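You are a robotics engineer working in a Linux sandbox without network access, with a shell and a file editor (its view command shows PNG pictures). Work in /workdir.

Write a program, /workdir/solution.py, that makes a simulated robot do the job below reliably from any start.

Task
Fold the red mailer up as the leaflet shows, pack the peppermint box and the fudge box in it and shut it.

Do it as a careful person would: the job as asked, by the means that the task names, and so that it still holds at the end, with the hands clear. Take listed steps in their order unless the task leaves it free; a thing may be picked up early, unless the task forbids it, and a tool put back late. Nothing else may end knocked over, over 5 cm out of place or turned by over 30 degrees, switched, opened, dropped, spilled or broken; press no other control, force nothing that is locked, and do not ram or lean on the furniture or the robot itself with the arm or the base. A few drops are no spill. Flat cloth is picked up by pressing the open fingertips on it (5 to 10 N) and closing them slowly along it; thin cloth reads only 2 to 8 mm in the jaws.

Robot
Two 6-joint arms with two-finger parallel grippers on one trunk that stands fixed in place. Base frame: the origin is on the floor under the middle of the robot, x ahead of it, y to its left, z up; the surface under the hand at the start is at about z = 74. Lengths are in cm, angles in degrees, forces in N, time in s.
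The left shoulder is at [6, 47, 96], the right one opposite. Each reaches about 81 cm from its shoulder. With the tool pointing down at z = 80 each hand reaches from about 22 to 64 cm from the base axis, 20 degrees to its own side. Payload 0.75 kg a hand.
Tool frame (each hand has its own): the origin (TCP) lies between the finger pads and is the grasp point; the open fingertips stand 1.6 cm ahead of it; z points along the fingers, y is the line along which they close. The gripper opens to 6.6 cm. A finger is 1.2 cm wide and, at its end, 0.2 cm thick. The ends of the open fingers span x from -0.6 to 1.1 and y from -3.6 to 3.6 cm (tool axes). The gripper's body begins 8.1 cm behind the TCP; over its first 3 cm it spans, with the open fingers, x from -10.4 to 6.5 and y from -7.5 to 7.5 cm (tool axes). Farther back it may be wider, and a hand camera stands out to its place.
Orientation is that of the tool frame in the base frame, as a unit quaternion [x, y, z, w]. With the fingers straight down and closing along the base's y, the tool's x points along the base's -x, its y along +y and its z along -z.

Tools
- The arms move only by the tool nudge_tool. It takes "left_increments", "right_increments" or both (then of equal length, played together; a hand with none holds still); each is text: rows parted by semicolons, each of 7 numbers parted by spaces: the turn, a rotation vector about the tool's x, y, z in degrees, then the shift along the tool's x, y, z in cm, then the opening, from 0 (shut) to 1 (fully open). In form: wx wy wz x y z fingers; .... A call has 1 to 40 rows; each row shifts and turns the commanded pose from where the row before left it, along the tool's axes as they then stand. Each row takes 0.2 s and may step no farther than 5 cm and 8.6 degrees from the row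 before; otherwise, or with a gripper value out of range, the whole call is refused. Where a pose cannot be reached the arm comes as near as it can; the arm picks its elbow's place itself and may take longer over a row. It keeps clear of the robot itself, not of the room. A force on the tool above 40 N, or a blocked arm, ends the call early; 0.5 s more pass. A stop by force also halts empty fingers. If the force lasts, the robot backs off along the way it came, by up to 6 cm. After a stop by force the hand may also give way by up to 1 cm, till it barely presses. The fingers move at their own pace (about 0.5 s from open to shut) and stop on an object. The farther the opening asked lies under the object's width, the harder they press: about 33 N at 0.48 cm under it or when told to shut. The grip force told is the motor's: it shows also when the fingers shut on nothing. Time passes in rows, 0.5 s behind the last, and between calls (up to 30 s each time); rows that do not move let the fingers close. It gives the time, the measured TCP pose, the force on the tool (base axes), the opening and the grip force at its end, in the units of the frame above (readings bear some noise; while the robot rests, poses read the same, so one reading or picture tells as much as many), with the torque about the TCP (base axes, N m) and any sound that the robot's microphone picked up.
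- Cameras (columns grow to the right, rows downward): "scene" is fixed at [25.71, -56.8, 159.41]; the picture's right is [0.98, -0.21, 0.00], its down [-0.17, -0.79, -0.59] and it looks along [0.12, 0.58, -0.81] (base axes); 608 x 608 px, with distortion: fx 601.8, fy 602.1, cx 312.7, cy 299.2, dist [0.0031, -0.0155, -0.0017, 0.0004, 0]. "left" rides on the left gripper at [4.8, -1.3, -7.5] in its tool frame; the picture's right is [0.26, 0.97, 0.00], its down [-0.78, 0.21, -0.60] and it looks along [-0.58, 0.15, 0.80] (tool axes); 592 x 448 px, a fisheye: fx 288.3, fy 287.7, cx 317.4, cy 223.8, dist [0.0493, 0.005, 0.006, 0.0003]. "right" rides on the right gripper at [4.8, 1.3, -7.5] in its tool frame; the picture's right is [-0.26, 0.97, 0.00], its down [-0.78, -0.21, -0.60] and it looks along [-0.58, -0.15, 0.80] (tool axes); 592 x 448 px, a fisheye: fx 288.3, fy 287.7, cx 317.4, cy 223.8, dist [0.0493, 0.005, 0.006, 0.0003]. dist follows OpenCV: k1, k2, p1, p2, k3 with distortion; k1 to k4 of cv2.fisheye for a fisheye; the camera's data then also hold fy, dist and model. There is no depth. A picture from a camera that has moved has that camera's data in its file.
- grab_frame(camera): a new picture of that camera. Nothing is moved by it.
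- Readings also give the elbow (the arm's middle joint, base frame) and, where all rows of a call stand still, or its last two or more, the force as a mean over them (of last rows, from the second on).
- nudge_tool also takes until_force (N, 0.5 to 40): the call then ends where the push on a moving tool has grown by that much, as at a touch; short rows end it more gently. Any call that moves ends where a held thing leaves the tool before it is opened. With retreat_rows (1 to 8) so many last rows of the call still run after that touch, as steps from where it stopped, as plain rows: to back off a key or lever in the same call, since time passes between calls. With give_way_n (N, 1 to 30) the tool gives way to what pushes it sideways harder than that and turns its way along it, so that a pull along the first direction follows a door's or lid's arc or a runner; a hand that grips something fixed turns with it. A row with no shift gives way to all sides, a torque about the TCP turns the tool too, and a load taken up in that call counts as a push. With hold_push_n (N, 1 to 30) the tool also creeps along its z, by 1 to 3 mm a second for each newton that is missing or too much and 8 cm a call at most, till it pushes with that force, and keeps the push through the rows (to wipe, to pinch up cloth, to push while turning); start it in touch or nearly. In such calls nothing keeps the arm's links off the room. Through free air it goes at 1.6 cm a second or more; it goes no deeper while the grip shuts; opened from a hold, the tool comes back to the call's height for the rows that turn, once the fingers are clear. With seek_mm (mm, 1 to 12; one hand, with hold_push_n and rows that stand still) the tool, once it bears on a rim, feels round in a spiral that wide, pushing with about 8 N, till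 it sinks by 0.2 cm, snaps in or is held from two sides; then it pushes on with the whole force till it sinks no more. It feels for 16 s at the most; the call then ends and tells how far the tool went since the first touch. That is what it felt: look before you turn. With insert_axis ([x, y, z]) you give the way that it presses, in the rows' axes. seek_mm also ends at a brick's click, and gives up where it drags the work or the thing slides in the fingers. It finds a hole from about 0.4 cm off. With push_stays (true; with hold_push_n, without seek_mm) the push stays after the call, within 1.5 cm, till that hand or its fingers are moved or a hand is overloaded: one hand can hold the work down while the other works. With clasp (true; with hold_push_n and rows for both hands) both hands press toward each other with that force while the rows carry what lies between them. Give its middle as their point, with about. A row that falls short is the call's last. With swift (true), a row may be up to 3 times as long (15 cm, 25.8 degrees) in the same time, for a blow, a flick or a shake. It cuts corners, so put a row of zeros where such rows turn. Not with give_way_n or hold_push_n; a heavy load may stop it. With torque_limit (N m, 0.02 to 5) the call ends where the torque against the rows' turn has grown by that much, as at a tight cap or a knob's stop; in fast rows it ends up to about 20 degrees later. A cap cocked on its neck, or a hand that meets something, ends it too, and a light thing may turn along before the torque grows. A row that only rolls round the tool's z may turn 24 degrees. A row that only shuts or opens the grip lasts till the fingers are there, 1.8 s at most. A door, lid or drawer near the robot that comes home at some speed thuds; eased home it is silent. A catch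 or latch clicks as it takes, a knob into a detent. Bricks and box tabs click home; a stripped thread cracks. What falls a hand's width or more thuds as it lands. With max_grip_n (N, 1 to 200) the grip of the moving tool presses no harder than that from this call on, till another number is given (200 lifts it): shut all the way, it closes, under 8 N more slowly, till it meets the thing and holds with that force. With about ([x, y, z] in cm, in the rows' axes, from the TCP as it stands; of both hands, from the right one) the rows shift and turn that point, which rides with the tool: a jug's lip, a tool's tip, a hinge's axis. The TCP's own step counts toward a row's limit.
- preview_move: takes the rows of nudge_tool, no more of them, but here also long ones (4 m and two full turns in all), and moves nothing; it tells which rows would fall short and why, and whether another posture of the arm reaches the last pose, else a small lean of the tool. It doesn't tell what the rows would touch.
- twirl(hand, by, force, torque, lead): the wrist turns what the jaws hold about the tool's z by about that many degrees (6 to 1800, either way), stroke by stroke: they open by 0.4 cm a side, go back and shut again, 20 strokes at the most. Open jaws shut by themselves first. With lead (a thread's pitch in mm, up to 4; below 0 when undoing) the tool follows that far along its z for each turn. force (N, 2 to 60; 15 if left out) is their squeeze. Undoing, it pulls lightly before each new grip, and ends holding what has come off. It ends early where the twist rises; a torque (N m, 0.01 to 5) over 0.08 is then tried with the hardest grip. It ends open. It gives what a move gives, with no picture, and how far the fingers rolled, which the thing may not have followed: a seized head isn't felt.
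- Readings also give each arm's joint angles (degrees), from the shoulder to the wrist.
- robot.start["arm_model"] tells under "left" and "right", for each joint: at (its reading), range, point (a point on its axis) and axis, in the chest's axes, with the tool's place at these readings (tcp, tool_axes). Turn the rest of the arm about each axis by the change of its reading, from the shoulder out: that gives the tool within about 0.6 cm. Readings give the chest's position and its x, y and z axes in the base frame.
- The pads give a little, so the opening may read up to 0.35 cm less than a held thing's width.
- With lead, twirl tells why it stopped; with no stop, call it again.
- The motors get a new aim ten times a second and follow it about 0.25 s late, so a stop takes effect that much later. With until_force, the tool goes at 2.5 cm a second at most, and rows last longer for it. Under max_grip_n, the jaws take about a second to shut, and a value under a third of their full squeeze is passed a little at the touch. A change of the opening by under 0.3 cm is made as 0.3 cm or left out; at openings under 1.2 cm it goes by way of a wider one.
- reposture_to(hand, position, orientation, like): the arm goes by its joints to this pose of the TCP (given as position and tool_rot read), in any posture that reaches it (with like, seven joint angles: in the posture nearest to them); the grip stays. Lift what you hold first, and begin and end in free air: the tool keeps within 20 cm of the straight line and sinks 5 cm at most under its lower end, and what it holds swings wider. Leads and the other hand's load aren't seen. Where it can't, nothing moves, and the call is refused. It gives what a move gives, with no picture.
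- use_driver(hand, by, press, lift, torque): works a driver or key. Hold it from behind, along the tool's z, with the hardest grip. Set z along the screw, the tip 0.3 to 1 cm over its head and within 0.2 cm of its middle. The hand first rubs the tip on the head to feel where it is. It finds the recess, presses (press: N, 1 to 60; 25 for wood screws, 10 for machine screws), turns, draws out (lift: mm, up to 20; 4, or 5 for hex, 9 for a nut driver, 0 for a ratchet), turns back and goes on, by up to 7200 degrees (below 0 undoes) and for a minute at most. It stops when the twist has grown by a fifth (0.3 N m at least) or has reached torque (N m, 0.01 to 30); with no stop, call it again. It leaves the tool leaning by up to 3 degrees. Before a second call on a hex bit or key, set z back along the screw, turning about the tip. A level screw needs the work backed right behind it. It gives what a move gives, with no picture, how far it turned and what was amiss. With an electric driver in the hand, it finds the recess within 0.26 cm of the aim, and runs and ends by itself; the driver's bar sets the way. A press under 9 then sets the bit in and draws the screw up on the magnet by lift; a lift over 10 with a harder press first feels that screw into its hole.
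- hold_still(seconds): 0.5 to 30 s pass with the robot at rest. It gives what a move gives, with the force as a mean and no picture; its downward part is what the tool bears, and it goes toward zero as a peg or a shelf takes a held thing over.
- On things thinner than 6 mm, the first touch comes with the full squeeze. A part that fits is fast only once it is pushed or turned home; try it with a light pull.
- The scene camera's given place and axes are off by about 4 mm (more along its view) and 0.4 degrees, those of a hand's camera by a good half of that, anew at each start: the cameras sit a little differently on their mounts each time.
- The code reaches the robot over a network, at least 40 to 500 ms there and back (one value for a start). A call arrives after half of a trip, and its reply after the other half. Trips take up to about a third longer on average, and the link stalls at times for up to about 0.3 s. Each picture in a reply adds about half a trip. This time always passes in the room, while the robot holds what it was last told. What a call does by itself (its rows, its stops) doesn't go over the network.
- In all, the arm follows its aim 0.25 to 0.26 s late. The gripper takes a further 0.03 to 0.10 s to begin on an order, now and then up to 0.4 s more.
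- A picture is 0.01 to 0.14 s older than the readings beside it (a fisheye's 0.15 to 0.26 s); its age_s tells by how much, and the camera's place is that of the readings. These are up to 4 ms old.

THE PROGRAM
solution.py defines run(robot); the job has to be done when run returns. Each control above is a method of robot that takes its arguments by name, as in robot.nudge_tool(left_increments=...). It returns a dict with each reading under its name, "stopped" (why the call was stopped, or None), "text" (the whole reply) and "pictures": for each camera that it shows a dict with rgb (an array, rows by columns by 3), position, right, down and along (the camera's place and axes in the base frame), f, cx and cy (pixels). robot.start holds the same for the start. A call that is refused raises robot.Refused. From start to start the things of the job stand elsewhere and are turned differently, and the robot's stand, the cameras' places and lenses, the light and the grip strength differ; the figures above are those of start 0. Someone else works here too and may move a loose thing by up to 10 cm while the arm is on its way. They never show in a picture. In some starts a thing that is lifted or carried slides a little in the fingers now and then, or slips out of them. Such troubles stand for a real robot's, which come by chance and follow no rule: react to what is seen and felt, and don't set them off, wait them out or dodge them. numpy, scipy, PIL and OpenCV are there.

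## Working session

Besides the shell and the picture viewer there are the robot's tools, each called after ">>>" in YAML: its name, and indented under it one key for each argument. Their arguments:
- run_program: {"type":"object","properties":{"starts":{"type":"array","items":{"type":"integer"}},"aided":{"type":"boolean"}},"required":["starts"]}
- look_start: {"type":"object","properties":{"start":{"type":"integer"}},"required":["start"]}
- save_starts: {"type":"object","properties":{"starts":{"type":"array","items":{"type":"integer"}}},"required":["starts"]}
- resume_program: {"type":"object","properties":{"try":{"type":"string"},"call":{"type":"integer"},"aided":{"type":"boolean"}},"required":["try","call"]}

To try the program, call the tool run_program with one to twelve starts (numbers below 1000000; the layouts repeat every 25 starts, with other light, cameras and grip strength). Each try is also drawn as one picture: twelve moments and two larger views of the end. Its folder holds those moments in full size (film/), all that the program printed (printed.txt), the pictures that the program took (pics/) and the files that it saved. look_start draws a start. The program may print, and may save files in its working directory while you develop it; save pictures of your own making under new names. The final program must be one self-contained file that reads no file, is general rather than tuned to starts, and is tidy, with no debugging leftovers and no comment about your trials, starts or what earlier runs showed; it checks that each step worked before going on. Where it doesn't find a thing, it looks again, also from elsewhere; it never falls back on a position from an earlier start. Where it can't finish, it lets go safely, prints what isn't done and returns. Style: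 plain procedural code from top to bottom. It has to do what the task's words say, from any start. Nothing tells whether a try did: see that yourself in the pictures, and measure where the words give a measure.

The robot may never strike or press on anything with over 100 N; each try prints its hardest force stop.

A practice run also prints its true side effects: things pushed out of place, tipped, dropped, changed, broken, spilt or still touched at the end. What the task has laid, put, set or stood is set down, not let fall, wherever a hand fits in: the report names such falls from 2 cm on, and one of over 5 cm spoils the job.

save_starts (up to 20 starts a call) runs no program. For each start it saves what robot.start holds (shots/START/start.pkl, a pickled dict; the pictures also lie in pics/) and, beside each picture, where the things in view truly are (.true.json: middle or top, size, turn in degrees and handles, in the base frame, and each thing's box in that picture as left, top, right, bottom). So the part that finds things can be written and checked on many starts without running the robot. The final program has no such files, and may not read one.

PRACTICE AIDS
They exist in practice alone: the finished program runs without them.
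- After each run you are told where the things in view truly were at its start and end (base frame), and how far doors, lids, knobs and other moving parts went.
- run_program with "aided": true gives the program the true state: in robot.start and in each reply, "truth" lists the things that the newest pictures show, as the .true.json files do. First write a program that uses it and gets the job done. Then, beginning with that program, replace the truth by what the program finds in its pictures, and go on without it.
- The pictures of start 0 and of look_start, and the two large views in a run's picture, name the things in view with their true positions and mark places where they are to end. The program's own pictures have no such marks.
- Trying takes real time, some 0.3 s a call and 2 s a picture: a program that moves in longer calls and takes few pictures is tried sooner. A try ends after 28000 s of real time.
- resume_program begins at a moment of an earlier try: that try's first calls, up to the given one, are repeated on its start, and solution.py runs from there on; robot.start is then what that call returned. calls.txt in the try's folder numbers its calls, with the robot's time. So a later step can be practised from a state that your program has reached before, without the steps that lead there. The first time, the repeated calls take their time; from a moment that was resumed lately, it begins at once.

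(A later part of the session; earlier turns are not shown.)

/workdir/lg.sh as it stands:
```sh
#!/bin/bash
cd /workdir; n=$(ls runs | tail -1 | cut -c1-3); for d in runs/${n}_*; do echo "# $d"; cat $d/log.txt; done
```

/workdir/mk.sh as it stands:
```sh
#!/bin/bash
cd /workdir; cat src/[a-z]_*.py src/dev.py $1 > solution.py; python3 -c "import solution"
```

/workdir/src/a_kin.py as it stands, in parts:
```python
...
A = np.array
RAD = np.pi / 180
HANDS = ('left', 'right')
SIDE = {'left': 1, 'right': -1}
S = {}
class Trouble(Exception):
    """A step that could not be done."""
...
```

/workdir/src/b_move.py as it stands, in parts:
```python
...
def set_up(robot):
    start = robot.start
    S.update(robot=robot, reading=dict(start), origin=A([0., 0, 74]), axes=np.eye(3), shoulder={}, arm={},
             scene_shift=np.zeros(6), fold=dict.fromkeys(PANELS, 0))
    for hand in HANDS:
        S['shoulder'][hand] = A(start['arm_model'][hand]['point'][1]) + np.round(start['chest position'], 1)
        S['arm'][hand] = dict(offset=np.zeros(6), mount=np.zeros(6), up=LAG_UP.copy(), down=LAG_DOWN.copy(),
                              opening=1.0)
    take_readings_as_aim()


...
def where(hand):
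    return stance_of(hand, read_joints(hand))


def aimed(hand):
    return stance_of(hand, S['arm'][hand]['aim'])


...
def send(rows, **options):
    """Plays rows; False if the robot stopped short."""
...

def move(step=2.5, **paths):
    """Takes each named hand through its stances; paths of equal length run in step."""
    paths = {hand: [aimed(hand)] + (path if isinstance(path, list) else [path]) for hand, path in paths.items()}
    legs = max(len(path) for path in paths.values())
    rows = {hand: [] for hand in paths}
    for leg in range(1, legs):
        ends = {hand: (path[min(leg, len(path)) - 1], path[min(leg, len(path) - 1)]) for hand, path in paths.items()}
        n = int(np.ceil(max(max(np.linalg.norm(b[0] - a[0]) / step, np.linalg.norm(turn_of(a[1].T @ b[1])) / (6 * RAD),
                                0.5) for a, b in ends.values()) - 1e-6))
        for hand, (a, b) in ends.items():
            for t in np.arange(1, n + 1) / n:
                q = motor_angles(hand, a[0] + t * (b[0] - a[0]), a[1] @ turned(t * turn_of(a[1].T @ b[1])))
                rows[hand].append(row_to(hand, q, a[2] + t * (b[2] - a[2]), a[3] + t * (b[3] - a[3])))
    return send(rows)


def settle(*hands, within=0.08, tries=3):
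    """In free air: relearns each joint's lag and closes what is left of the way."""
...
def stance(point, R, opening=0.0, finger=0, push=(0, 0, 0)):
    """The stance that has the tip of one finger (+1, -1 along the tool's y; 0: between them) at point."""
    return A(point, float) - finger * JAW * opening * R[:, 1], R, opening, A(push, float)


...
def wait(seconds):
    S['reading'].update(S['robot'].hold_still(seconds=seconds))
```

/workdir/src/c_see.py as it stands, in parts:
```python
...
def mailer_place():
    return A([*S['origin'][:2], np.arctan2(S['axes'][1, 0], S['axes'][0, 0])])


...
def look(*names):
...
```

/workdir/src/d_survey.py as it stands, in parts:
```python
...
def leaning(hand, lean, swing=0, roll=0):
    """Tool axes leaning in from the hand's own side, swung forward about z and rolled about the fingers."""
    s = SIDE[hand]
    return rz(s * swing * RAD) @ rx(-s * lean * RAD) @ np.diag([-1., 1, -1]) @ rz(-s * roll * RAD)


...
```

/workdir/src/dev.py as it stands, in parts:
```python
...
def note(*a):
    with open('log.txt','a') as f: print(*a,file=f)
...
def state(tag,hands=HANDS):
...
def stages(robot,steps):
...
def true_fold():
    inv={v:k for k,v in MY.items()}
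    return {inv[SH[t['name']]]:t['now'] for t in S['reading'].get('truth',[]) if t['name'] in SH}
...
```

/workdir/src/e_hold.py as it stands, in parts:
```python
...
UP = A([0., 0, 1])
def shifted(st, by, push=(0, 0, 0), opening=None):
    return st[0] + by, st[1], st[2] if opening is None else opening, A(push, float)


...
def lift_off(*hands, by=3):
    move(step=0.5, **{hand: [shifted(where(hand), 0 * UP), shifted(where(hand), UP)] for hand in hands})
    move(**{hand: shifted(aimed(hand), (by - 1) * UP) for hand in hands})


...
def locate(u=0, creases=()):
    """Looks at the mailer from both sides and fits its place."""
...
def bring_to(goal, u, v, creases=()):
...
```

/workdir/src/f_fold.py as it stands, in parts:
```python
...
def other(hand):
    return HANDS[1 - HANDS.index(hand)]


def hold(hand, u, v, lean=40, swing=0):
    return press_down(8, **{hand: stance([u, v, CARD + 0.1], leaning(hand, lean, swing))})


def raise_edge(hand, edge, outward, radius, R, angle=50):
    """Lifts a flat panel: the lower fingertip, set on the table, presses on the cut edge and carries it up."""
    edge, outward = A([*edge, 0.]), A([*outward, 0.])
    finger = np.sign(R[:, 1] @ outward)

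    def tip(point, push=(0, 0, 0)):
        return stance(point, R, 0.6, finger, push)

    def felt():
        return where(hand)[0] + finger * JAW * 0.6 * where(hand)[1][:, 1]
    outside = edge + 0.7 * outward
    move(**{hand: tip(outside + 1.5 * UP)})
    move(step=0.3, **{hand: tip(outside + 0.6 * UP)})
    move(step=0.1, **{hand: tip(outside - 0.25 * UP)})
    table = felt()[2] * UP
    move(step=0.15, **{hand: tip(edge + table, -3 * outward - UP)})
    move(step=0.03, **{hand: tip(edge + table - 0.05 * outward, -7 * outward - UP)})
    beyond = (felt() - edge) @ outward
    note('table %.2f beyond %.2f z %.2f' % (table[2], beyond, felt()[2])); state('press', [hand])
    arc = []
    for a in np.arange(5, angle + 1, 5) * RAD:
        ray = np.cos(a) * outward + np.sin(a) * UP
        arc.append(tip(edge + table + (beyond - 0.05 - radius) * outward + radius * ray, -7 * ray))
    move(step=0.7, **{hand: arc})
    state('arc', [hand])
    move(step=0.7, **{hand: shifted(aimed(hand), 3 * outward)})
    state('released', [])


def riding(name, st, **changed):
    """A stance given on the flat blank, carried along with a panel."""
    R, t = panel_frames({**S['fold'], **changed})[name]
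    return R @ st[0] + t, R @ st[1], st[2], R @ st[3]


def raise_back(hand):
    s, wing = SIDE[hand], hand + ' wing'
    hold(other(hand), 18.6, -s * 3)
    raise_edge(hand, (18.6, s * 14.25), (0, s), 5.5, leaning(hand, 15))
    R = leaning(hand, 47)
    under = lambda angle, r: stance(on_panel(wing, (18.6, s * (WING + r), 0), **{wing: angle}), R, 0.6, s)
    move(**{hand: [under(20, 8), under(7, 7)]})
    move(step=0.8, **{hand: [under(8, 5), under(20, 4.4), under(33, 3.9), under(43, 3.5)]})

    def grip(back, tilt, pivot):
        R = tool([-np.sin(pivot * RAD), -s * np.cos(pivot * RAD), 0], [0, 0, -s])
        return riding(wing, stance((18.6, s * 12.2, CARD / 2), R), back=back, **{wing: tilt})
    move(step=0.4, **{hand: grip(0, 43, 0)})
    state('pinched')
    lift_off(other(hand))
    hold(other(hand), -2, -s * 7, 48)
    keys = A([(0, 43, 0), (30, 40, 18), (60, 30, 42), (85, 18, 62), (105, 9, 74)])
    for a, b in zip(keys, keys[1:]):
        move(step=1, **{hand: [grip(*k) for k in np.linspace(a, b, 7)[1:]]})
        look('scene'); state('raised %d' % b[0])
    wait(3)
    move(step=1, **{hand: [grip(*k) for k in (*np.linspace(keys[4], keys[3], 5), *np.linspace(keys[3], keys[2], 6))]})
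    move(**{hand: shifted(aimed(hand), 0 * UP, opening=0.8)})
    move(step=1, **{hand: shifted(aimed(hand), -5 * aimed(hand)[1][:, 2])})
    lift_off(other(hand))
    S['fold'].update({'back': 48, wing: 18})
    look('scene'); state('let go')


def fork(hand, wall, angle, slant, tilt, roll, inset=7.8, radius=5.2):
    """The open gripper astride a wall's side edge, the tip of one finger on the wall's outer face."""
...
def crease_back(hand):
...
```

```bash
cd /workdir && ./lg.sh
```

```text
# runs/021_start7
table 0.16 beyond -0.13 z 0.34
press M(0.3,-0.3,0.2,y0,t0) lw=2 |l 18.8,12.2,0.9 e0.2,-0.1,0.2 f23 
arc M(0.3,-0.4,0.2,y0,t0) |l 17.8,9.7,4.1 e-0.8,-0.5,-0.7 f25 
released M(0.3,-0.4,0.2,y0,t0) 
pinched M(0.3,-0.4,0.2,y0,t0) |l 18.5,11.2,2.2 e-0.1,-0.1,-0.3 f5 |r 19.2,-3.1,0.6 e0.3,-0.2,-0.0 f14 
raised 30 M(0.3,-0.4,0.1,y0,t0) |l 15.4,11.5,8.1 e-0.4,0.1,-0.5 f18 |r -1.7,-6.6,0.4 e0.1,0.1,-0.1 f18 
raised 60 M(0.4,-0.3,0.1,y0,t0) |l 10.4,11.9,12.0 e-0.2,0.1,-0.2 f16 |r -1.6,-6.6,0.4 e0.2,0.2,-0.1 f16 
raised 85 M(0.4,-0.3,0.1,y0,t0) |l 5.6,12.2,13.0 e-0.1,0.2,-0.1 f15 |r -1.6,-6.6,0.4 e0.2,0.2,-0.1 f16 
raised 105 M(0.4,-0.3,0.1,y0,t0) |l 1.7,12.4,12.5 e-0.0,0.2,-0.0 f16 |r -1.6,-6.5,0.4 e0.2,0.2,-0.1 f16 
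let go M(0.4,-0.2,0.2,y0,t0) |l 10.3,15.2,16.0 e-0.3,0.2,-0.1 f14 |r -1.3,-6.3,3.6 e0.2,0.2,0.1 f14 
== back1 done, call 84, t=129 M(0.4,-0.2,0.2,y0,t0) |l 10.3,15.2,16.0 e-0.3,0.2,-0.1 f12 |r -1.3,-6.3,3.6 e0.2,0.2,0.1 f13 
located 0.96 place [31.11 -3.28  2.73] B=45 L=-1 lw=18
    M(0.1,-0.1,0.2,y0,t0) 
located 0.95 place [36.47 -0.25  0.91] B=44 L=-2 lw=18
    M(0.1,-0.2,0.2,y0,t0) 
== drag2 done, call 100, t=154 M(0.1,-0.2,0.2,y0,t0) |l -0.3,13.2,14.3 e-0.0,-0.1,0.3 f8 |r -0.6,-12.5,14.2 e0.1,0.2,0.2 f8 
forked M(0.2,-0.1,0.2,y0,t0) |l 7.7,8.0,4.9 e-0.4,-0.1,-0.5 f8 |r -0.4,-18.7,0.5 e0.2,0.1,-0.0 f15 
pushed 90 M(0.2,0.0,0.2,y0,t0) |l 2.5,9.5,5.5 e-0.5,-0.0,-0.2 f14 |r -0.4,-18.7,0.5 e0.2,0.1,-0.0 f14 
pushed 125 M(0.2,0.0,0.2,y0,t0) |l 0.8,10.2,4.0 e0.1,-0.2,-0.3 f8 |r -0.4,-18.7,0.5 e0.2,0.1,-0.0 f14 
pushed 150 M(0.2,0.0,0.2,y0,t0) |l 0.1,10.8,2.7 e0.0,-0.1,-0.2 f7 |r -0.4,-18.7,0.5 e0.2,0.2,-0.0 f13 
pushed 166 M(0.2,0.0,0.2,y0,t0) |l -0.4,11.1,1.5 e-0.2,0.1,-0.3 f21 |r -0.3,-18.7,0.5 e0.2,0.2,-0.0 f14 
let go M(0.3,0.0,0.2,y0,t0) |l 8.6,16.2,9.3 e-0.1,-0.0,-0.1 f9 |r -0.3,-18.6,3.7 e0.1,0.1,0.2 f14 
== back2 done, call 126, t=201 M(0.3,0.0,0.2,y0,t0) |l 8.6,16.2,9.3 e-0.0,-0.0,-0.1 f9 |r -0.3,-18.6,3.7 e0.0,0.1,0.2 f13 
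```

```bash
cd /workdir && python3 - <<'EOF'
s=open('/workdir/src/b_move.py').read()
s=s.replace("def move(step=2.5, **paths):","def move(step=2.5, squeeze=None, **paths):")
s=s.replace("    return send(rows)\n\n\ndef settle","    return send(rows, **({} if squeeze is None else {'max_grip_n': squeeze}))\n\n\ndef settle")
open('/workdir/src/b_move.py','w').write(s)
s=open('/workdir/src/f_fold.py').read()
i=s.index("def raise_edge"); j=s.index("def riding")
s=s[:i]+'''def raise_edge(hand, edge, outward, radius, R, angle=50, G=4):
    """Lifts a flat panel: the lower fingertip, set on the table, presses on the cut edge and carries it up."""
    edge, outward = A([*edge, 0.]), A([*outward, 0.])
    finger = np.sign(R[:, 1] @ outward)

    def tip(point, opening=0.6, push=(0, 0, 0)):
        return shifted(stance(point, R, 0.6, finger), 0, push, opening)

    def felt():
        return where(hand)[0] + finger * S['reading'][hand + '_width'] / 2 * where(hand)[1][:, 1]
    outside = edge + 0.7 * outward
    move(**{hand: tip(outside + 1.5 * UP)})
    move(step=0.3, **{hand: tip(outside + 0.6 * UP)})
    move(step=0.1, **{hand: tip(outside - 0.25 * UP)})
    table = felt()[2] * UP
    move(step=0.15, **{hand: tip(edge + table, push=-2 * outward - 2 * UP)})
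    log = lambda tag: state('%s w%.2f g%.1f out%.2f z%.2f' % (tag, S['reading'][hand + '_width'], S['reading'][hand + '_grip_force'], (felt() - edge) @ outward, felt()[2]), [hand])
    log('table %.2f' % table[2])
    move(squeeze=G, **{hand: tip(edge + table, 0, -G * outward - 2 * UP)})
    log('press')
    for angles in ((2, 4, 7, 10), (15, 20, 25, 30), (35, 40, 45, 50)):
        rays = [np.cos(a * RAD) * outward + np.sin(a * RAD) * UP for a in angles]
        move(step=0.7, **{hand: [tip(edge + table + radius * (ray - outward), 0, -G * ray) for ray in rays]})
        log('arc')
    move(step=0.7, squeeze=200, **{hand: shifted(aimed(hand), 0, opening=0.8)})
    move(step=0.7, **{hand: shifted(aimed(hand), 3 * outward)})
    state('released', [])


'''+s[j:]
open('/workdir/src/f_fold.py','w').write(s)
EOF
cat > exp.py <<'EOF'
def first_drag(): pass
def test():
    for hand,G in (('left',4),('right',2.5)):
        s=SIDE[hand]
        hold(other(hand), 18.6, -s * 3)
        raise_edge(hand, (18.6, s * 14.25), (0, s), 5.5, leaning(hand, 15),G=G)
        move(**{hand:shifted(aimed(hand),4*UP)});lift_off(other(hand))
        hold(other(hand), 0, s * 3)
        raise_edge(hand, (0, s * 23.07), (0, s), 6.3, leaning(hand, 15),G=G)
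        move(**{hand:shifted(aimed(hand),4*UP)});lift_off(other(hand))
        move(**{h:stance([8,SIDE[h]*12,10],leaning(h,20),1) for h in HANDS})
def run(robot): stages(robot,[survey,first_drag,test])
EOF
./mk.sh exp.py
```

```text
(no output)
```

>>> resume_program:
  try: "019_start7"
  call: 43
  aided: true

```text
start 7: the program ran to its end; ended at 179 s after 71 calls; force stops 0; side effects: none; picture: runs/022_start7/film.png
truly, at the start (base frame, cm): red mailer middle [35.3, -4.2, 74.1], turned -81.0 degrees; peppermint box middle [45.3, 26.8, 74.8], turned -57.0 degrees; red mailer inside top [35.7, -4.2, 74.3], turned -81.0 degrees; fudge box middle [53.4, -30.3, 74.9], turned 10.0 degrees; red mailer right wall top middle [38.0, -20.5, 74.1], turned to 0.0 degrees (shut 90.0, open 0.0); red mailer right inner wall middle [38.6, -23.9, 74.1], turned to 0.0 degrees (shut 90.0, open 0.0); red mailer right outer wall middle [37.4, -17.1, 74.1], turned to -0.0 degrees (shut 90.0, open 0.0); red mailer right front ear middle [28.7, -17.5, 74.1], turned to -0.0 degrees (shut 90.0, open 0.0); red mailer right back ear middle [45.8, -14.7, 74.1], turned to 0.0 degrees (shut 90.0, open 0.0); red mailer left front ear middle [24.8, 6.2, 74.1], turned to -0.0 degrees (shut 90.0, open 0.0); red mailer left wall top middle [32.6, 12.0, 74.1], turned to 0.0 degrees (shut 90.0, open 0.0); red mailer left outer wall middle [33.2, 8.6, 74.1], turned to -0.0 degrees (shut 90.0, open 0.0); red mailer left inner wall middle [32.0, 15.4, 74.1], turned to 0.0 degrees (shut 90.0, open 0.0); red mailer front wall middle [26.6, -5.7, 74.1], turned to 0.0 degrees (shut 90.0, open 0.0); red mailer left back ear middle [41.9, 9.0, 74.1], turned to 0.0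 degrees (shut 90.0, open 0.0); red mailer back wall middle [44.0, -2.8, 74.1], turned to -0.0 degrees (shut 90.0, open 0.0)
truly, at the end (base frame, cm): red mailer middle [30.9, -3.5, 74.1], turned -87.0 degrees; peppermint box middle [45.3, 26.8, 74.8], turned -57.0 degrees; red mailer inside top [31.3, -3.5, 74.3], turned -87.0 degrees; fudge box middle [53.4, -30.3, 74.9], turned 10.0 degrees; red mailer right back ear middle [40.2, -15.1, 74.2], turned to 0.0 degrees (shut 90.0, open 0.0); red mailer left back ear middle [39.1, 8.9, 74.2], turned to 0.1 degrees (shut 90.0, open 0.0); red mailer right outer wall middle [31.5, -16.5, 74.2], turned to 0.0 degrees (shut 90.0, open 0.0); red mailer left outer wall middle [30.4, 9.5, 74.2], turned to 0.0 degrees (shut 90.0, open 0.0); red mailer right wall top middle [31.7, -20.0, 74.2], turned to 3.3 degrees (shut 90.0, open 0.0); red mailer left wall top middle [30.2, 13.0, 74.2], turned to 0.7 degrees (shut 90.0, open 0.0); red mailer right lid wing middle [48.9, -13.7, 74.2], turned to 0.0 degrees (shut 90.0, open 0.0); red mailer left lid wing middle [47.9, 8.3, 74.2], turned to 0.1 degrees (shut 90.0, open 0.0); red mailer right inner wall middle [31.9, -23.3, 74.7], turned to 6.6 degrees (shut 90.0, open 0.0); red mailer left inner wall middle [30.0, 16.4, 74.2], turned to 0.8 degrees (shut 90.0, open 0.0); red mailer back wall middle [39.8, -3.1, 74.2], turned to 0.0 degrees (shut 90.0, open 0.0); red mailer lid middle [48.4, -2.7, 74.2], turned to -0.0 degrees (shut 90.0, open 0.0)
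truly, parts that move: red mailer right wall top turns from 90 (shut) to 0 (open) degrees: 0 at the start, 0 to 20.4 on the way, 3.3 at the end; red mailer right inner wall turns from 90 (shut) to 0 (open) degrees: 0 at the start, 0 to 26.5 on the way, 6.6 at the end; red mailer right outer wall turns from 90 (shut) to 0 (open) degrees: -0 at the start, -0 to 2.2 on the way, 0 at the end; red mailer right front ear turns from 90 (shut) to 0 (open) degrees: -0 at the start, -0 to -0 on the way, 0 at the end; red mailer right back ear turns from 90 (shut) to 0 (open) degrees: 0 at the start, 0 to 0 on the way, 0 at the end; red mailer left front ear turns from 90 (shut) to 0 (open) degrees: -0 at the start, -0 to -0 on the way, 0 at the end; red mailer left wall top turns from 90 (shut) to 0 (open) degrees: 0 at the start, -0.1 to 0.8 on the way, 0.7 at the end; red mailer left outer wall turns from 90 (shut) to 0 (open) degrees: -0 at the start, -0 to 0.2 on the way, 0 at the end
```

```bash
cd /workdir && ./lg.sh
```

```text
# runs/022_start7
table 0.17 w4.06 g1.4 out0.17 z0.17 M(0.2,-0.1,0.2,y0,t0) |l 18.8,12.5,0.7 e0.2,0.1,0.0 f23 
press w3.85 g3.8 out-0.05 z0.45 M(0.3,-0.2,0.2,y-1,t0) lw=3 |l 18.9,12.3,1.0 e0.3,0.0,0.3 f24 w3.85 
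arc w3.38 g3.2 out-0.10 z0.79 M(0.3,-0.3,0.2,y0,t0) lw=6 |l 18.8,12.5,1.2 e0.2,0.3,-0.4 f10 w3.38 
arc w1.40 g0.1 out-2.50 z2.92 M(0.3,-0.3,0.2,y0,t0) |l 18.0,11.1,3.1 e-0.6,-0.5,-0.3 f8 w1.40 
arc w0.00 g5.9 out-4.16 z4.38 M(0.3,-0.3,0.2,y0,t0) |l 18.1,10.1,4.4 e-0.5,-0.3,-0.5 f24 
released M(0.3,-0.3,0.2,y0,t0) 
table 0.12 w3.98 g0.7 out-0.10 z0.23 M(0.3,-0.3,0.1,y-1,t0) |l -0.1,21.1,0.8 e-0.1,-0.1,0.1 f15 
press w3.77 g3.5 out-0.17 z0.29 M(0.3,-0.3,0.1,y-1,t0) |l -0.1,21.1,0.8 e-0.1,-0.1,0.1 f13 w3.77 
arc w3.09 g0.1 out-1.07 z1.79 M(0.3,-0.3,0.1,y-1,t0) |l 0.1,20.5,2.2 e0.1,-0.5,0.5 f10 w3.09 
arc w0.00 g21.6 out-3.22 z4.17 M(0.3,-0.3,0.1,y-1,t0) |l -0.0,19.9,4.2 e-0.0,-0.5,0.4 f9 
arc w0.00 g21.0 out-4.42 z5.58 M(0.3,-0.3,0.1,y-1,t0) |l -0.2,18.6,5.6 e-0.2,-0.3,0.1 f11 
released M(0.3,-0.3,0.1,y-1,t0) 
table 0.34 w4.03 g1.6 out0.24 z0.31 M(0.3,-0.3,0.2,y-1,t0) |r 18.6,-12.5,0.8 e0.0,-0.2,-0.0 f21 
press w3.82 g2.7 out0.12 z0.31 M(0.3,-0.3,0.2,y-1,t0) |r 18.6,-12.5,0.8 e0.0,-0.2,-0.1 f23 w3.82 
arc w3.80 g2.0 out0.07 z0.89 M(0.3,-0.3,0.2,y-1,t0) rw=6 |r 18.6,-12.5,1.4 e0.0,-0.2,-0.4 f9 w3.80 
arc w2.13 g0.0 out-2.03 z3.02 M(0.3,-0.3,0.2,y-1,t0) |r 18.1,-11.2,3.3 e-0.5,0.4,-0.3 f7 w2.13 
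arc w0.00 g25.6 out-4.04 z4.60 M(0.3,-0.3,0.2,y-1,t0) |r 18.1,-10.2,4.6 e-0.5,0.2,-0.5 f14 
released M(0.3,-0.3,0.2,y-1,t0) 
table 0.22 w4.03 g2.5 out0.03 z0.48 M(0.2,-0.3,0.1,y0,t0) |r 0.1,-21.2,1.0 e0.1,-0.0,0.3 f12 
press w4.00 g2.5 out0.01 z0.49 M(0.2,-0.3,0.1,y0,t0) |r 0.1,-21.2,1.0 e0.1,0.0,0.3 f13 w4.00 
arc w4.00 g2.5 out-0.08 z1.40 M(0.2,-0.3,0.1,y0,t0) ri=3 rt=3 |r 0.1,-21.1,1.9 e0.1,0.0,0.1 f12 w4.00 
arc w4.03 g2.8 out-0.68 z3.44 M(0.2,-0.3,0.1,y0,t0) ri=11 ro=2 rt=11 |r 0.1,-20.4,4.0 e0.1,-0.1,0.1 f12 w4.03 
arc w3.98 g2.0 out-2.14 z5.23 M(0.2,-0.3,0.1,y0,t0) ri=26 rt=20 |r 0.1,-19.0,5.8 e0.1,-0.1,0.2 f11 w3.98 
released M(0.2,-0.3,0.1,y0,t0) ri=7 rt=3 
== test done, call 114, t=179 M(0.1,-0.3,0.1,y0,t0) ri=7 rt=3 |l 8.0,12.1,10.0 e0.0,0.1,0.0 f9 |r 7.9,-12.0,10.0 e-0.1,-0.0,-0.0 f14 
```

```bash
cd /workdir
cat > exp.py <<'EOF'
def first_drag(): pass
def probe(hand,name,edge,radius,lean,G,down=2):
    s=SIDE[hand];R=leaning(hand,lean)
    edge, outward = A([*edge, 0.]), A([0,s, 0.])
    finger = np.sign(R[:, 1] @ outward)
    def tip(point, opening=0.6, push=(0, 0, 0)):
        return shifted(stance(point, R, 0.6, finger), 0, push, opening)
    def felt():
        return where(hand)[0] + finger * S['reading'][hand + '_width'] / 2 * where(hand)[1][:, 1]
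    def log(tag):
        a=true_fold()[name]; c=[t for t in S['reading']['truth'] if t['name']=='red mailer'][0]
        note('%s w%.2f g%.1f out%.2f z%.2f a%.1f gap%.2f fz%.0f'%(tag,S['reading'][hand + '_width'], S['reading'][hand + '_grip_force'], (felt() - edge) @ outward, felt()[2],a,felt()[2]-radius*np.sin(a*RAD),S['reading'][hand+'_wrist_force'][2]))
    outside = edge + 0.6 * outward
    move(**{hand: tip(outside + 1.5 * UP)})
    look(hand,'scene')
    move(step=0.3, **{hand: tip(outside + 0.6 * UP)})
    move(step=0.1, **{hand: tip(outside - 0.25 * UP)}); log(name)
    move(step=0.1, **{hand: tip(outside - 0.25 * UP,push=-5*UP)}); log(' down5')
    table = felt()[2] * UP
    move(step=0.15, **{hand: tip(edge + table+0.1*outward, push=- down * UP)}); log(' slid')
    move(squeeze=G, **{hand: tip(edge + table+0.1*outward, 0, -G * outward - down * UP)}); log(' press')
    for a in (3,6,9,12,15,19,24,30):
        ray=np.cos(a * RAD) * outward + np.sin(a * RAD) * UP
        move(step=0.15, **{hand: tip(edge + table +0.1*outward+ radius * (ray - outward), 0, -G * ray)}); log(' %d'%a)
        if a==9: wait(3); log(' waited')
        if S['reading'][hand + '_width']<2.8: break
    move(step=0.7, squeeze=200, **{hand: shifted(aimed(hand), 0, opening=0.8)})
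    move(step=0.7, **{hand: shifted(aimed(hand), 3 * outward+2*UP)})
    move(**{hand:shifted(aimed(hand),4*UP)})
def test():
    for hand,G,lean in (('left',8,15),('right',8,7)):
        s=SIDE[hand]
        hold(other(hand), 15, -s * 3)
        probe(hand,hand+' wing',(18.6,s*14.25),5.55,lean,G)
        lift_off(other(hand))
        move(**{h:stance([8,SIDE[h]*12,10],leaning(h,20),1) for h in HANDS})
def run(robot): stages(robot,[survey,first_drag,test])
EOF
./mk.sh exp.py
```

```text
(no output)
```

>>> resume_program:
  try: "019_start7"
  call: 43
  aided: true

```text
start 7: the program ran to its end; ended at 120 s after 41 calls; force stops 0; side effects: none; picture: runs/023_start7/film.png
truly, at the start (base frame, cm): red mailer middle [35.3, -4.2, 74.1], turned -81.0 degrees; peppermint box middle [45.3, 26.8, 74.8], turned -57.0 degrees; red mailer inside top [35.7, -4.2, 74.3], turned -81.0 degrees; fudge box middle [53.4, -30.3, 74.9], turned 10.0 degrees; red mailer right wall top middle [38.0, -20.5, 74.1], turned to 0.0 degrees (shut 90.0, open 0.0); red mailer right inner wall middle [38.6, -23.9, 74.1], turned to 0.0 degrees (shut 90.0, open 0.0); red mailer right outer wall middle [37.4, -17.1, 74.1], turned to -0.0 degrees (shut 90.0, open 0.0); red mailer right front ear middle [28.7, -17.5, 74.1], turned to -0.0 degrees (shut 90.0, open 0.0); red mailer right back ear middle [45.8, -14.7, 74.1], turned to 0.0 degrees (shut 90.0, open 0.0); red mailer left front ear middle [24.8, 6.2, 74.1], turned to -0.0 degrees (shut 90.0, open 0.0); red mailer left wall top middle [32.6, 12.0, 74.1], turned to 0.0 degrees (shut 90.0, open 0.0); red mailer left outer wall middle [33.2, 8.6, 74.1], turned to -0.0 degrees (shut 90.0, open 0.0);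 red mailer left inner wall middle [32.0, 15.4, 74.1], turned to 0.0 degrees (shut 90.0, open 0.0); red mailer front wall middle [26.6, -5.7, 74.1], turned to 0.0 degrees (shut 90.0, open 0.0); red mailer left back ear middle [41.9, 9.0, 74.1], turned to 0.0 degrees (shut 90.0, open 0.0); red mailer back wall middle [44.0, -2.8, 74.1], turned to -0.0 degrees (shut 90.0, open 0.0)
truly, at the end (base frame, cm): red mailer middle [30.9, -3.2, 74.2], turned -87.0 degrees; peppermint box middle [45.3, 26.8, 74.8], turned -57.0 degrees; red mailer inside top [31.3, -3.2, 74.3], turned -87.0 degrees; fudge box middle [53.4, -30.3, 74.9], turned 10.0 degrees; red mailer left back ear middle [39.0, 9.2, 74.2], turned to 0.1 degrees (shut 90.0, open 0.0); red mailer right back ear middle [40.1, -14.8, 74.2], turned to 0.1 degrees (shut 90.0, open 0.0); red mailer left outer wall middle [30.3, 9.8, 74.2], turned to 0.0 degrees (shut 90.0, open 0.0); red mailer right outer wall middle [31.5, -16.2, 74.2], turned to 0.0 degrees (shut 90.0, open 0.0); red mailer left wall top middle [30.2, 13.3, 74.2], turned to -0.0 degrees (shut 90.0, open 0.0); red mailer right wall top middle [31.7, -19.7, 74.2], turned to -0.0 degrees (shut 90.0, open 0.0); red mailer left lid wing middle [47.9, 8.6, 74.2], turned to 0.1 degrees (shut 90.0, open 0.0); red mailer right lid wing middle [48.9, -13.4, 74.2], turned to 0.1 degrees (shut 90.0, open 0.0); red mailer left inner wall middle [30.0, 16.7, 74.2], turned to -0.0 degrees (shut 90.0, open 0.0); red mailer right inner wall middle [31.8, -23.1, 74.2], turned to -0.0 degrees (shut 90.0, open 0.0); red mailer back wall middle [39.7, -2.8, 74.2], turned to -0.0 degrees (shut 90.0, open 0.0); red mailer lid middle [48.3, -2.4, 74.1], turned to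 0.0 degrees (shut 90.0, open 0.0)
truly, parts that move: red mailer right wall top turns from 90 (shut) to 0 (open) degrees: 0 at the start, 0 to 0 on the way, -0 at the end; red mailer right inner wall turns from 90 (shut) to 0 (open) degrees: 0 at the start, 0 to 0 on the way, -0 at the end; red mailer right outer wall turns from 90 (shut) to 0 (open) degrees: -0 at the start, -0 to -0 on the way, 0 at the end; red mailer right front ear turns from 90 (shut) to 0 (open) degrees: -0 at the start, -0 to -0 on the way, 0 at the end; red mailer right back ear turns from 90 (shut) to 0 (open) degrees: 0 at the start, 0 to 0.1 on the way, 0.1 at the end; red mailer left front ear turns from 90 (shut) to 0 (open) degrees: -0 at the start, -0 to -0 on the way, 0 at the end; red mailer left wall top turns from 90 (shut) to 0 (open) degrees: 0 at the start, 0 to 0 on the way, -0 at the end; red mailer left outer wall turns from 90 (shut) to 0 (open) degrees: -0 at the start, -0 to -0 on the way, 0 at the end
```

```bash
cd /workdir && ./lg.sh
```

```text
# runs/023_start7
left wing w4.03 g0.5 out0.35 z0.17 a0.1 gap0.16 fz8
 down5 w3.90 g0.2 out0.33 z0.12 a0.1 gap0.11 fz14
 slid w4.00 g0.1 out-0.08 z0.63 a0.1 gap0.62 fz-2
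 press w2.24 g0.1 out-2.52 z1.19 a0.1 gap1.18 fz-3
 3 w0.00 g16.5 out-3.67 z1.56 a0.1 gap1.55 fz-6
right wing w4.03 g1.4 out0.72 z0.30 a0.1 gap0.29 fz14
 down5 w4.03 g1.3 out0.73 z0.29 a0.1 gap0.28 fz19
 slid w4.00 g0.0 out0.01 z0.77 a0.1 gap0.76 fz-0
 press w2.00 g0.1 out-2.76 z1.07 a0.1 gap1.06 fz-4
 3 w0.00 g7.4 out-3.70 z1.26 a0.1 gap1.25 fz-5
== test done, call 84, t=120 M(0.1,0.0,0.2,y0,t0) |l 7.6,12.2,9.6 e-0.4,0.2,-0.4 f17 |r 7.9,-11.8,9.9 e-0.1,0.2,-0.1 f17 
```

```bash
cd /workdir && python3 - <<'EOF'
s=open('exp.py').read()
i=s.index("    move(step=0.1, **{hand: tip(outside - 0.25 * UP,push"); j=s.index("    move(step=0.7, squeeze=200")
s=s[:i]+'''    table = felt()[2] * UP
    move(squeeze=G, **{hand: shifted(aimed(hand),0,opening=0)}); log(' closed')
    wait(0.7); log(' closed')
    for a in (3,6,9,12,15,19,24,30):
        ray=np.cos(a * RAD) * outward + np.sin(a * RAD) * UP
        move(step=0.15, **{hand: tip(outside + table+ radius * (ray - outward), 0, -G * ray)}); log(' %d'%a)
        if a==9: wait(3); log(' waited')
        if S['reading'][hand + '_width']<2.8: break
'''+s[j:]
s=s.replace("R, 0.6, finger","R, 0.9, finger").replace("opening=0.6","opening=0.9").replace("opening=0.8","opening=1").replace("(('left',8,15),('right',8,7))","(('left',7,7),('right',4,7))").replace("edge + 0.6 * outward","edge + 0.5 * outward")
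open('exp.py','w').write(s)
EOF
./mk.sh exp.py
```

```text
(no output)
```

>>> resume_program:
  try: "019_start7"
  call: 43
  aided: true

```text
start 7: the program ran to its end; ended at 152 s after 55 calls; force stops 0; side effects: none; picture: runs/024_start7/film.png
truly, at the start (base frame, cm): red mailer middle [35.3, -4.2, 74.1], turned -81.0 degrees; peppermint box middle [45.3, 26.8, 74.8], turned -57.0 degrees; red mailer inside top [35.7, -4.2, 74.3], turned -81.0 degrees; fudge box middle [53.4, -30.3, 74.9], turned 10.0 degrees; red mailer right wall top middle [38.0, -20.5, 74.1], turned to 0.0 degrees (shut 90.0, open 0.0); red mailer right inner wall middle [38.6, -23.9, 74.1], turned to 0.0 degrees (shut 90.0, open 0.0); red mailer right outer wall middle [37.4, -17.1, 74.1], turned to -0.0 degrees (shut 90.0, open 0.0); red mailer right front ear middle [28.7, -17.5, 74.1], turned to -0.0 degrees (shut 90.0, open 0.0); red mailer right back ear middle [45.8, -14.7, 74.1], turned to 0.0 degrees (shut 90.0, open 0.0); red mailer left front ear middle [24.8, 6.2, 74.1], turned to -0.0 degrees (shut 90.0, open 0.0); red mailer left wall top middle [32.6, 12.0, 74.1], turned to 0.0 degrees (shut 90.0, open 0.0); red mailer left outer wall middle [33.2, 8.6, 74.1], turned to -0.0 degrees (shut 90.0, open 0.0); red mailer left inner wall middle [32.0, 15.4, 74.1], turned to 0.0 degrees (shut 90.0, open 0.0); red mailer front wall middle [26.6, -5.7, 74.1], turned to 0.0 degrees (shut 90.0, open 0.0); red mailer left back ear middle [41.9, 9.0, 74.1], turned to 0.0 degrees (shut 90.0, open 0.0); red mailer back wall middle [44.0, -2.8, 74.1], turned to -0.0 degrees (shut 90.0, open 0.0)
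truly, at the end (base frame, cm): red mailer middle [31.3, -3.3, 74.2], turned -87.0 degrees; peppermint box middle [45.3, 26.8, 74.8], turned -57.0 degrees; red mailer inside top [31.7, -3.3, 74.3], turned -87.0 degrees; fudge box middle [53.4, -30.3, 74.9], turned 10.0 degrees; red mailer left back ear middle [39.5, 9.0, 74.2], turned to 0.1 degrees (shut 90.0, open 0.0); red mailer right back ear middle [40.5, -14.9, 74.2], turned to 0.1 degrees (shut 90.0, open 0.0); red mailer left outer wall middle [30.8, 9.6, 74.2], turned to 0.0 degrees (shut 90.0, open 0.0); red mailer right outer wall middle [31.9, -16.3, 74.2], turned to 0.0 degrees (shut 90.0, open 0.0); red mailer left wall top middle [30.6, 13.1, 74.2], turned to -0.0 degrees (shut 90.0, open 0.0); red mailer right wall top middle [32.1, -19.8, 74.2], turned to -0.0 degrees (shut 90.0, open 0.0); red mailer right lid wing middle [49.3, -13.6, 74.3], turned to 4.1 degrees (shut 90.0, open 0.0); red mailer left lid wing middle [48.3, 8.5, 74.3], turned to 4.4 degrees (shut 90.0, open 0.0); red mailer left inner wall middle [30.4, 16.6, 74.2], turned to -0.0 degrees (shut 90.0, open 0.0); red mailer right inner wall middle [32.2, -23.2, 74.2], turned to -0.0 degrees (shut 90.0, open 0.0); red mailer back wall middle [40.1, -2.9, 74.2], turned to 0.0 degrees (shut 90.0, open 0.0); red mailer left front ear middle [22.1, 8.3, 74.2], turned to 0.0 degrees (shut 90.0, open 0.0)
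truly, parts that move: red mailer right wall top turns from 90 (shut) to 0 (open) degrees: 0 at the start, 0 to 0 on the way, -0 at the end; red mailer right inner wall turns from 90 (shut) to 0 (open) degrees: 0 at the start, 0 to 0 on the way, -0 at the end; red mailer right outer wall turns from 90 (shut) to 0 (open) degrees: -0 at the start, -0 to -0 on the way, 0 at the end; red mailer right front ear turns from 90 (shut) to 0 (open) degrees: -0 at the start, -0 to -0 on the way, 0 at the end; red mailer right back ear turns from 90 (shut) to 0 (open) degrees: 0 at the start, 0 to 0.1 on the way, 0.1 at the end; red mailer left front ear turns from 90 (shut) to 0 (open) degrees: -0 at the start, -0 to -0 on the way, 0 at the end; red mailer left wall top turns from 90 (shut) to 0 (open) degrees: 0 at the start, 0 to 0 on the way, -0 at the end; red mailer left outer wall turns from 90 (shut) to 0 (open) degrees: -0 at the start, -0 to -0 on the way, 0 at the end
```

```bash
cd /workdir && ./lg.sh
```

```text
# runs/024_start7
left wing w5.98 g0.7 out0.41 z0.12 a0.1 gap0.11 fz10
 closed w3.93 g5.0 out0.12 z0.11 a0.0 gap0.11 fz14
 closed w3.93 g5.2 out0.12 z0.11 a0.0 gap0.11 fz14
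 3 w3.95 g6.1 out0.05 z0.22 a0.9 gap0.14 fz-6
 6 w3.95 g5.9 out0.03 z0.27 a1.4 gap0.13 fz-8
 9 w3.95 g5.2 out0.02 z0.34 a2.2 gap0.13 fz-9
 waited w3.95 g5.4 out-0.02 z0.51 a3.9 gap0.13 fz-8
 12 w3.77 g5.5 out-0.05 z0.79 a7.0 gap0.12 fz-8
 15 w3.77 g5.3 out-0.06 z0.84 a7.5 gap0.12 fz-9
 19 w3.74 g4.2 out-0.09 z1.14 a10.9 gap0.09 fz-8
 24 w3.77 g4.8 out-0.28 z1.79 a18.0 gap0.08 fz-6
 30 w3.77 g5.7 out-0.34 z2.09 a21.1 gap0.09 fz-1
right wing w5.93 g1.3 out0.60 z0.29 a0.1 gap0.28 fz13
 closed w5.17 g3.0 out0.43 z0.25 a0.1 gap0.25 fz13
 closed w5.17 g2.7 out0.43 z0.25 a0.1 gap0.25 fz14
 3 w4.55 g2.7 out-0.10 z0.45 a1.5 gap0.30 fz-6
 6 w4.55 g3.2 out-0.10 z0.51 a2.2 gap0.29 fz-7
 9 w4.52 g2.5 out-0.13 z0.65 a3.7 gap0.30 fz-8
 waited w4.55 g3.2 out-0.12 z0.84 a5.7 gap0.29 fz-7
 12 w4.55 g2.8 out-0.13 z0.88 a6.2 gap0.28 fz-8
 15 w4.52 g2.8 out-0.19 z1.13 a8.9 gap0.27 fz-8
 19 w4.34 g3.5 out-0.28 z1.64 a14.2 gap0.28 fz-6
 24 w4.29 g2.1 out-0.36 z1.88 a16.8 gap0.27 fz-8
 30 w4.08 g3.5 out-0.51 z2.29 a21.4 gap0.27 fz-7
== test done, call 98, t=152 M(0.5,-0.1,0.2,y0,t0) lw=4 rw=4 |l 7.8,12.1,9.7 e-0.2,0.1,-0.3 f17 |r 8.0,-12.0,10.0 e0.0,0.0,-0.0 f16 
```

```bash
cd /workdir
python3 - <<'EOF'
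s=open('/workdir/src/f_fold.py').read()
i=s.index("def raise_edge"); j=s.index("def riding")
s=s[:i]+'''def raise_edge(hand, edge, outward, radius, R, angle=52):
    """Lifts a flat panel: one fingertip, set on the table, closes onto the cut edge and carries it up."""
    edge, outward = A([*edge, 0.]), A([*outward, 0.])
    finger = np.sign(R[:, 1] @ outward)
    outside = edge + 0.55 * outward

    def tip(point, opening=0.9, push=(0, 0, 0)):
        return shifted(stance(point, R, 0.9, finger), 0, push, opening)
    for attempt in range(3):
        move(**{hand: tip(outside + 1.5 * UP)})
        settle(hand, tries=1)
        move(step=0.3, **{hand: tip(outside + 0.6 * UP)})
        move(step=0.1, **{hand: tip(outside - 0.25 * UP)})
        move(squeeze=7, **{hand: shifted(aimed(hand), 0, opening=0)})
        state('closed', [hand])
        arc = []
        for a in np.linspace(0, angle, 14)[1:] * RAD:
            ray = np.cos(a) * outward + np.sin(a) * UP
            arc.append(tip(outside + radius * (ray - outward) - 0.4 * a * ray, 0, -7 * ray))
        move(step=0.16, **{hand: arc})
        held = S['reading'][hand + '_width'] > 2
        state('arc', [hand])
        move(squeeze=200, **{hand: shifted(aimed(hand), 0, opening=1)})
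        move(step=1, **{hand: shifted(aimed(hand), (radius / 2 + 1) * outward)})
        state('released', [])
        if held:
            return
    raise Trouble('an edge of the blank would not lift')


'''+s[j:]
s=s.replace("5.5, leaning(hand, 15))","5.5, leaning(hand, 7))")
open('/workdir/src/f_fold.py','w').write(s)
EOF
cat > exp.py <<'EOF'
def first_drag():
    x,y,a=mailer_place()
    bring_to(A([min(x-1.5,30),np.clip(y,-3,3),0]),8.5,12.3)
def back1(): raise_back('left')
def drag2():
    cr=['back','lid','left wing']
    locate(-2,cr)
    bring_to(A([36,0,0]),-1,14,cr)
def back2(): crease_back('left')
def run(robot): stages(robot,[survey,first_drag,back1,drag2,back2])
EOF
./mk.sh exp.py
```

```text
(no output)
```

>>> resume_program:
  try: "019_start7"
  call: 43
  aided: true

```text
start 7: the program ran to its end; ended at 213 s after 84 calls; force stops 0; side effects: none; picture: runs/025_start7/film.png
truly, at the start (base frame, cm): red mailer middle [35.3, -4.2, 74.1], turned -81.0 degrees; peppermint box middle [45.3, 26.8, 74.8], turned -57.0 degrees; red mailer inside top [35.7, -4.2, 74.3], turned -81.0 degrees; fudge box middle [53.4, -30.3, 74.9], turned 10.0 degrees; red mailer right wall top middle [38.0, -20.5, 74.1], turned to 0.0 degrees (shut 90.0, open 0.0); red mailer right inner wall middle [38.6, -23.9, 74.1], turned to 0.0 degrees (shut 90.0, open 0.0); red mailer right outer wall middle [37.4, -17.1, 74.1], turned to -0.0 degrees (shut 90.0, open 0.0); red mailer right front ear middle [28.7, -17.5, 74.1], turned to -0.0 degrees (shut 90.0, open 0.0); red mailer right back ear middle [45.8, -14.7, 74.1], turned to 0.0 degrees (shut 90.0, open 0.0); red mailer left front ear middle [24.8, 6.2, 74.1], turned to -0.0 degrees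 (shut 90.0, open 0.0); red mailer left wall top middle [32.6, 12.0, 74.1], turned to 0.0 degrees (shut 90.0, open 0.0); red mailer left outer wall middle [33.2, 8.6, 74.1], turned to -0.0 degrees (shut 90.0, open 0.0); red mailer left inner wall middle [32.0, 15.4, 74.1], turned to 0.0 degrees (shut 90.0, open 0.0); red mailer front wall middle [26.6, -5.7, 74.1], turned to 0.0 degrees (shut 90.0, open 0.0); red mailer left back ear middle [41.9, 9.0, 74.1], turned to 0.0 degrees (shut 90.0, open 0.0); red mailer back wall middle [44.0, -2.8, 74.1], turned to -0.0 degrees (shut 90.0, open 0.0)
truly, at the end (base frame, cm): red mailer middle [31.7, -0.6, 74.3], turned -76.0 degrees; peppermint box middle [45.3, 26.8, 74.8], turned -57.0 degrees; red mailer inside top [32.1, -0.5, 74.4], turned -76.0 degrees; fudge box middle [53.4, -30.3, 74.9], turned 10.0 degrees; red mailer left lid wing middle [42.1, 13.1, 83.4], turned to 15.3 degrees (shut 90.0, open 0.0); red mailer right inner wall middle [36.5, -19.9, 74.2], turned to 0.2 degrees (shut 90.0, open 0.0); red mailer right wall top middle [35.7, -16.6, 74.2], turned to -0.2 degrees (shut 90.0, open 0.0); red mailer right outer wall middle [34.8, -13.2, 74.2], turned to 0.6 degrees (shut 90.0, open 0.0); red mailer right back ear middle [42.1, -10.4, 76.3], turned to -1.2 degrees (shut 90.0, open 0.0); red mailer left back ear middle [36.7, 12.9, 76.3], turned to -9.5 degrees (shut 90.0, open 0.0); red mailer right front ear middle [26.2, -14.3, 74.2], turned to 1.4 degrees (shut 90.0, open 0.0); red mailer lid middle [45.1, 2.6, 82.8], turned to 0.2 degrees (shut 90.0, open 0.0); red mailer tuck flap middle [50.7, 3.9, 88.8], turned to 0.1 degrees (shut 90.0, open 0.0); red mailer right lid wing middle [47.8,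 -8.1, 82.7], turned to 0.1 degrees (shut 90.0, open 0.0); red mailer back wall middle [39.4, 1.2, 76.5], turned to 46.5 degrees (shut 90.0, open 0.0); red mailer left outer wall middle [28.7, 12.0, 74.4], turned to -0.3 degrees (shut 90.0, open 0.0)
truly, parts that move: red mailer right wall top turns from 90 (shut) to 0 (open) degrees: 0 at the start, -0.4 to 0.8 on the way, -0.2 at the end; red mailer right inner wall turns from 90 (shut) to 0 (open) degrees: 0 at the start, 0 to 0.6 on the way, 0.2 at the end; red mailer right outer wall turns from 90 (shut) to 0 (open) degrees: -0 at the start, -0 to 3 on the way, 0.6 at the end; red mailer right front ear turns from 90 (shut) to 0 (open) degrees: -0 at the start, -0 to 2.7 on the way, 1.4 at the end; red mailer right back ear turns from 90 (shut) to 0 (open) degrees: 0 at the start, -3.8 to 0.1 on the way, -1.2 at the end; red mailer left front ear turns from 90 (shut) to 0 (open) degrees: -0 at the start, -0 to -0 on the way, 0 at the end; red mailer left wall top turns from 90 (shut) to 0 (open) degrees: 0 at the start, 0 to 0.2 on the way, 0.2 at the end; red mailer left outer wall turns from 90 (shut) to 0 (open) degrees: -0 at the start, -0.3 to -0 on the way, -0.3 at the end
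```

```bash
cd /workdir && ./lg.sh
```

```text
# runs/025_start7
closed M(0.2,-0.1,0.2,y-1,t0) |l 18.5,12.3,0.3 e-0.1,0.5,0.2 f16 w4.11 
arc M(0.6,-0.5,0.2,y-1,t0) lw=48 |l 19.0,10.3,4.3 e0.4,0.8,-0.1 f38 w3.72 
released M(0.6,-0.5,0.2,y-1,t0) lw=19 
pinched M(0.6,-0.4,0.2,y-1,t0) lw=43 |l 18.5,11.2,2.6 e-0.1,-0.1,0.1 f7 w0.18 |r 19.5,-3.4,0.6 e0.5,-0.4,-0.0 f16 
raised 30 M(0.5,-0.2,0.6,y1,t2) B=22 L=4 lw=38 rfe=2 ro=2 |l 15.8,11.7,8.1 e0.1,0.3,-0.5 f21 w0.18 |r -1.7,-6.5,0.6 e0.1,0.3,0.1 f17 
raised 60 M(0.3,0.0,0.7,y2,t3) B=52 L=4 lw=27 rfe=3 ro=3 |l 10.7,12.1,11.9 e0.1,0.4,-0.3 f18 w0.18 |r -1.7,-6.4,0.6 e0.1,0.4,0.1 f16 
raised 85 M(0.2,0.0,0.7,y3,t3) B=78 F=1 L=4 lw=16 rbe=-2 rfe=2 ro=2 |l 5.9,12.3,13.0 e0.2,0.3,-0.1 f19 w0.18 |r -1.7,-6.4,0.6 e0.1,0.4,0.2 f15 
raised 105 M(-0.1,0.2,0.7,y5,t3) B=98 F=1 L=5 lw=6 rbe=-4 rfe=3 ro=3 |l 1.8,12.4,12.7 e0.1,0.2,0.1 f11 w0.18 |r -1.8,-6.3,0.6 e0.0,0.5,0.1 f13 
let go M(0.7,-0.2,0.1,y0,t0) B=50 F=1 lw=20 rbe=-1 rfe=1 |l 10.4,15.0,16.2 e-0.3,0.0,0.1 f14 |r -1.3,-6.4,3.7 e0.1,0.2,0.2 f13 
== back1 done, call 85, t=141 M(0.7,-0.2,0.1,y0,t0) B=50 F=1 lw=20 rbe=-1 rfe=1 |l 10.4,15.0,16.2 e-0.3,0.1,0.1 f12 |r -1.3,-6.4,3.7 e0.1,0.2,0.2 f13 
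located 0.95 place [31.4  -3.34  2.83] B=48 L=2 lw=20
    M(0.1,-0.1,0.1,y0,t0) lw=20 rbe=-1 rfe=1 
located 0.98 place [35.53 -0.15  0.67] B=45 L=2 lw=21
    M(0.1,-0.2,0.2,y0,t0) lw=19 rbe=-1 rfe=1 
== drag2 done, call 101, t=165 M(0.1,-0.2,0.2,y0,t0) lw=19 rbe=-1 rfe=1 |l -0.3,13.1,14.4 e0.1,-0.1,0.4 f8 |r -0.7,-12.8,14.3 e-0.0,0.0,0.3 f8 
forked M(0.2,-0.1,0.2,y0,t0) B=47 lw=19 rbe=-1 rfe=1 |l 7.8,7.9,5.5 e-0.2,-0.2,-0.0 f7 |r -0.4,-18.8,0.5 e0.2,0.1,-0.1 f15 
pushed 90 M(-1.4,-0.0,0.9,y5,t3) B=62 lw=19 rbe=-1 rfe=1 ro=2 |l 3.1,9.5,5.7 e0.0,-0.0,-0.0 f19 |r -0.3,-18.8,0.5 e0.3,0.1,-0.1 f13 
pushed 125 M(-3.3,-0.2,0.5,y11,t2) B=64 lbe=-7 lw=19 rbe=-1 rfe=1 ro=2 |l 1.0,10.4,4.3 e0.2,0.0,-0.0 f7 |r -0.3,-18.8,0.5 e0.3,0.1,-0.1 f11 
pushed 150 M(-3.6,-0.3,0.2,y12,t0) B=76 L=5 lbe=-22 lw=20 rbe=-1 rfe=1 |l 0.3,10.9,3.1 e0.3,0.0,0.2 f6 |r -0.2,-18.8,0.5 e0.4,0.1,-0.1 f12 
pushed 166 M(-3.0,-0.4,0.5,y10,t2) B=91 L=6 lbe=-27 lw=20 rbe=-1 rfe=2 ro=2 |l 0.9,11.0,3.7 e1.1,0.1,1.9 f13 |r -0.1,-19.0,0.5 e0.5,-0.0,-0.1 f12 
let go M(-3.8,-0.4,0.3,y13,t1) B=46 lbe=-10 lw=15 rbe=-1 rfe=1 |l 8.5,16.0,9.5 e-0.1,-0.2,0.1 f7 |r -0.0,-18.9,3.7 e0.1,-0.0,0.2 f11 
== back2 done, call 127, t=212 M(-3.8,-0.4,0.3,y13,t1) B=46 lbe=-10 lw=15 rbe=-1 rfe=1 |l 8.6,16.0,9.5 e-0.1,-0.2,0.1 f7 |r -0.1,-18.9,3.7 e0.1,-0.0,0.2 f11 
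```

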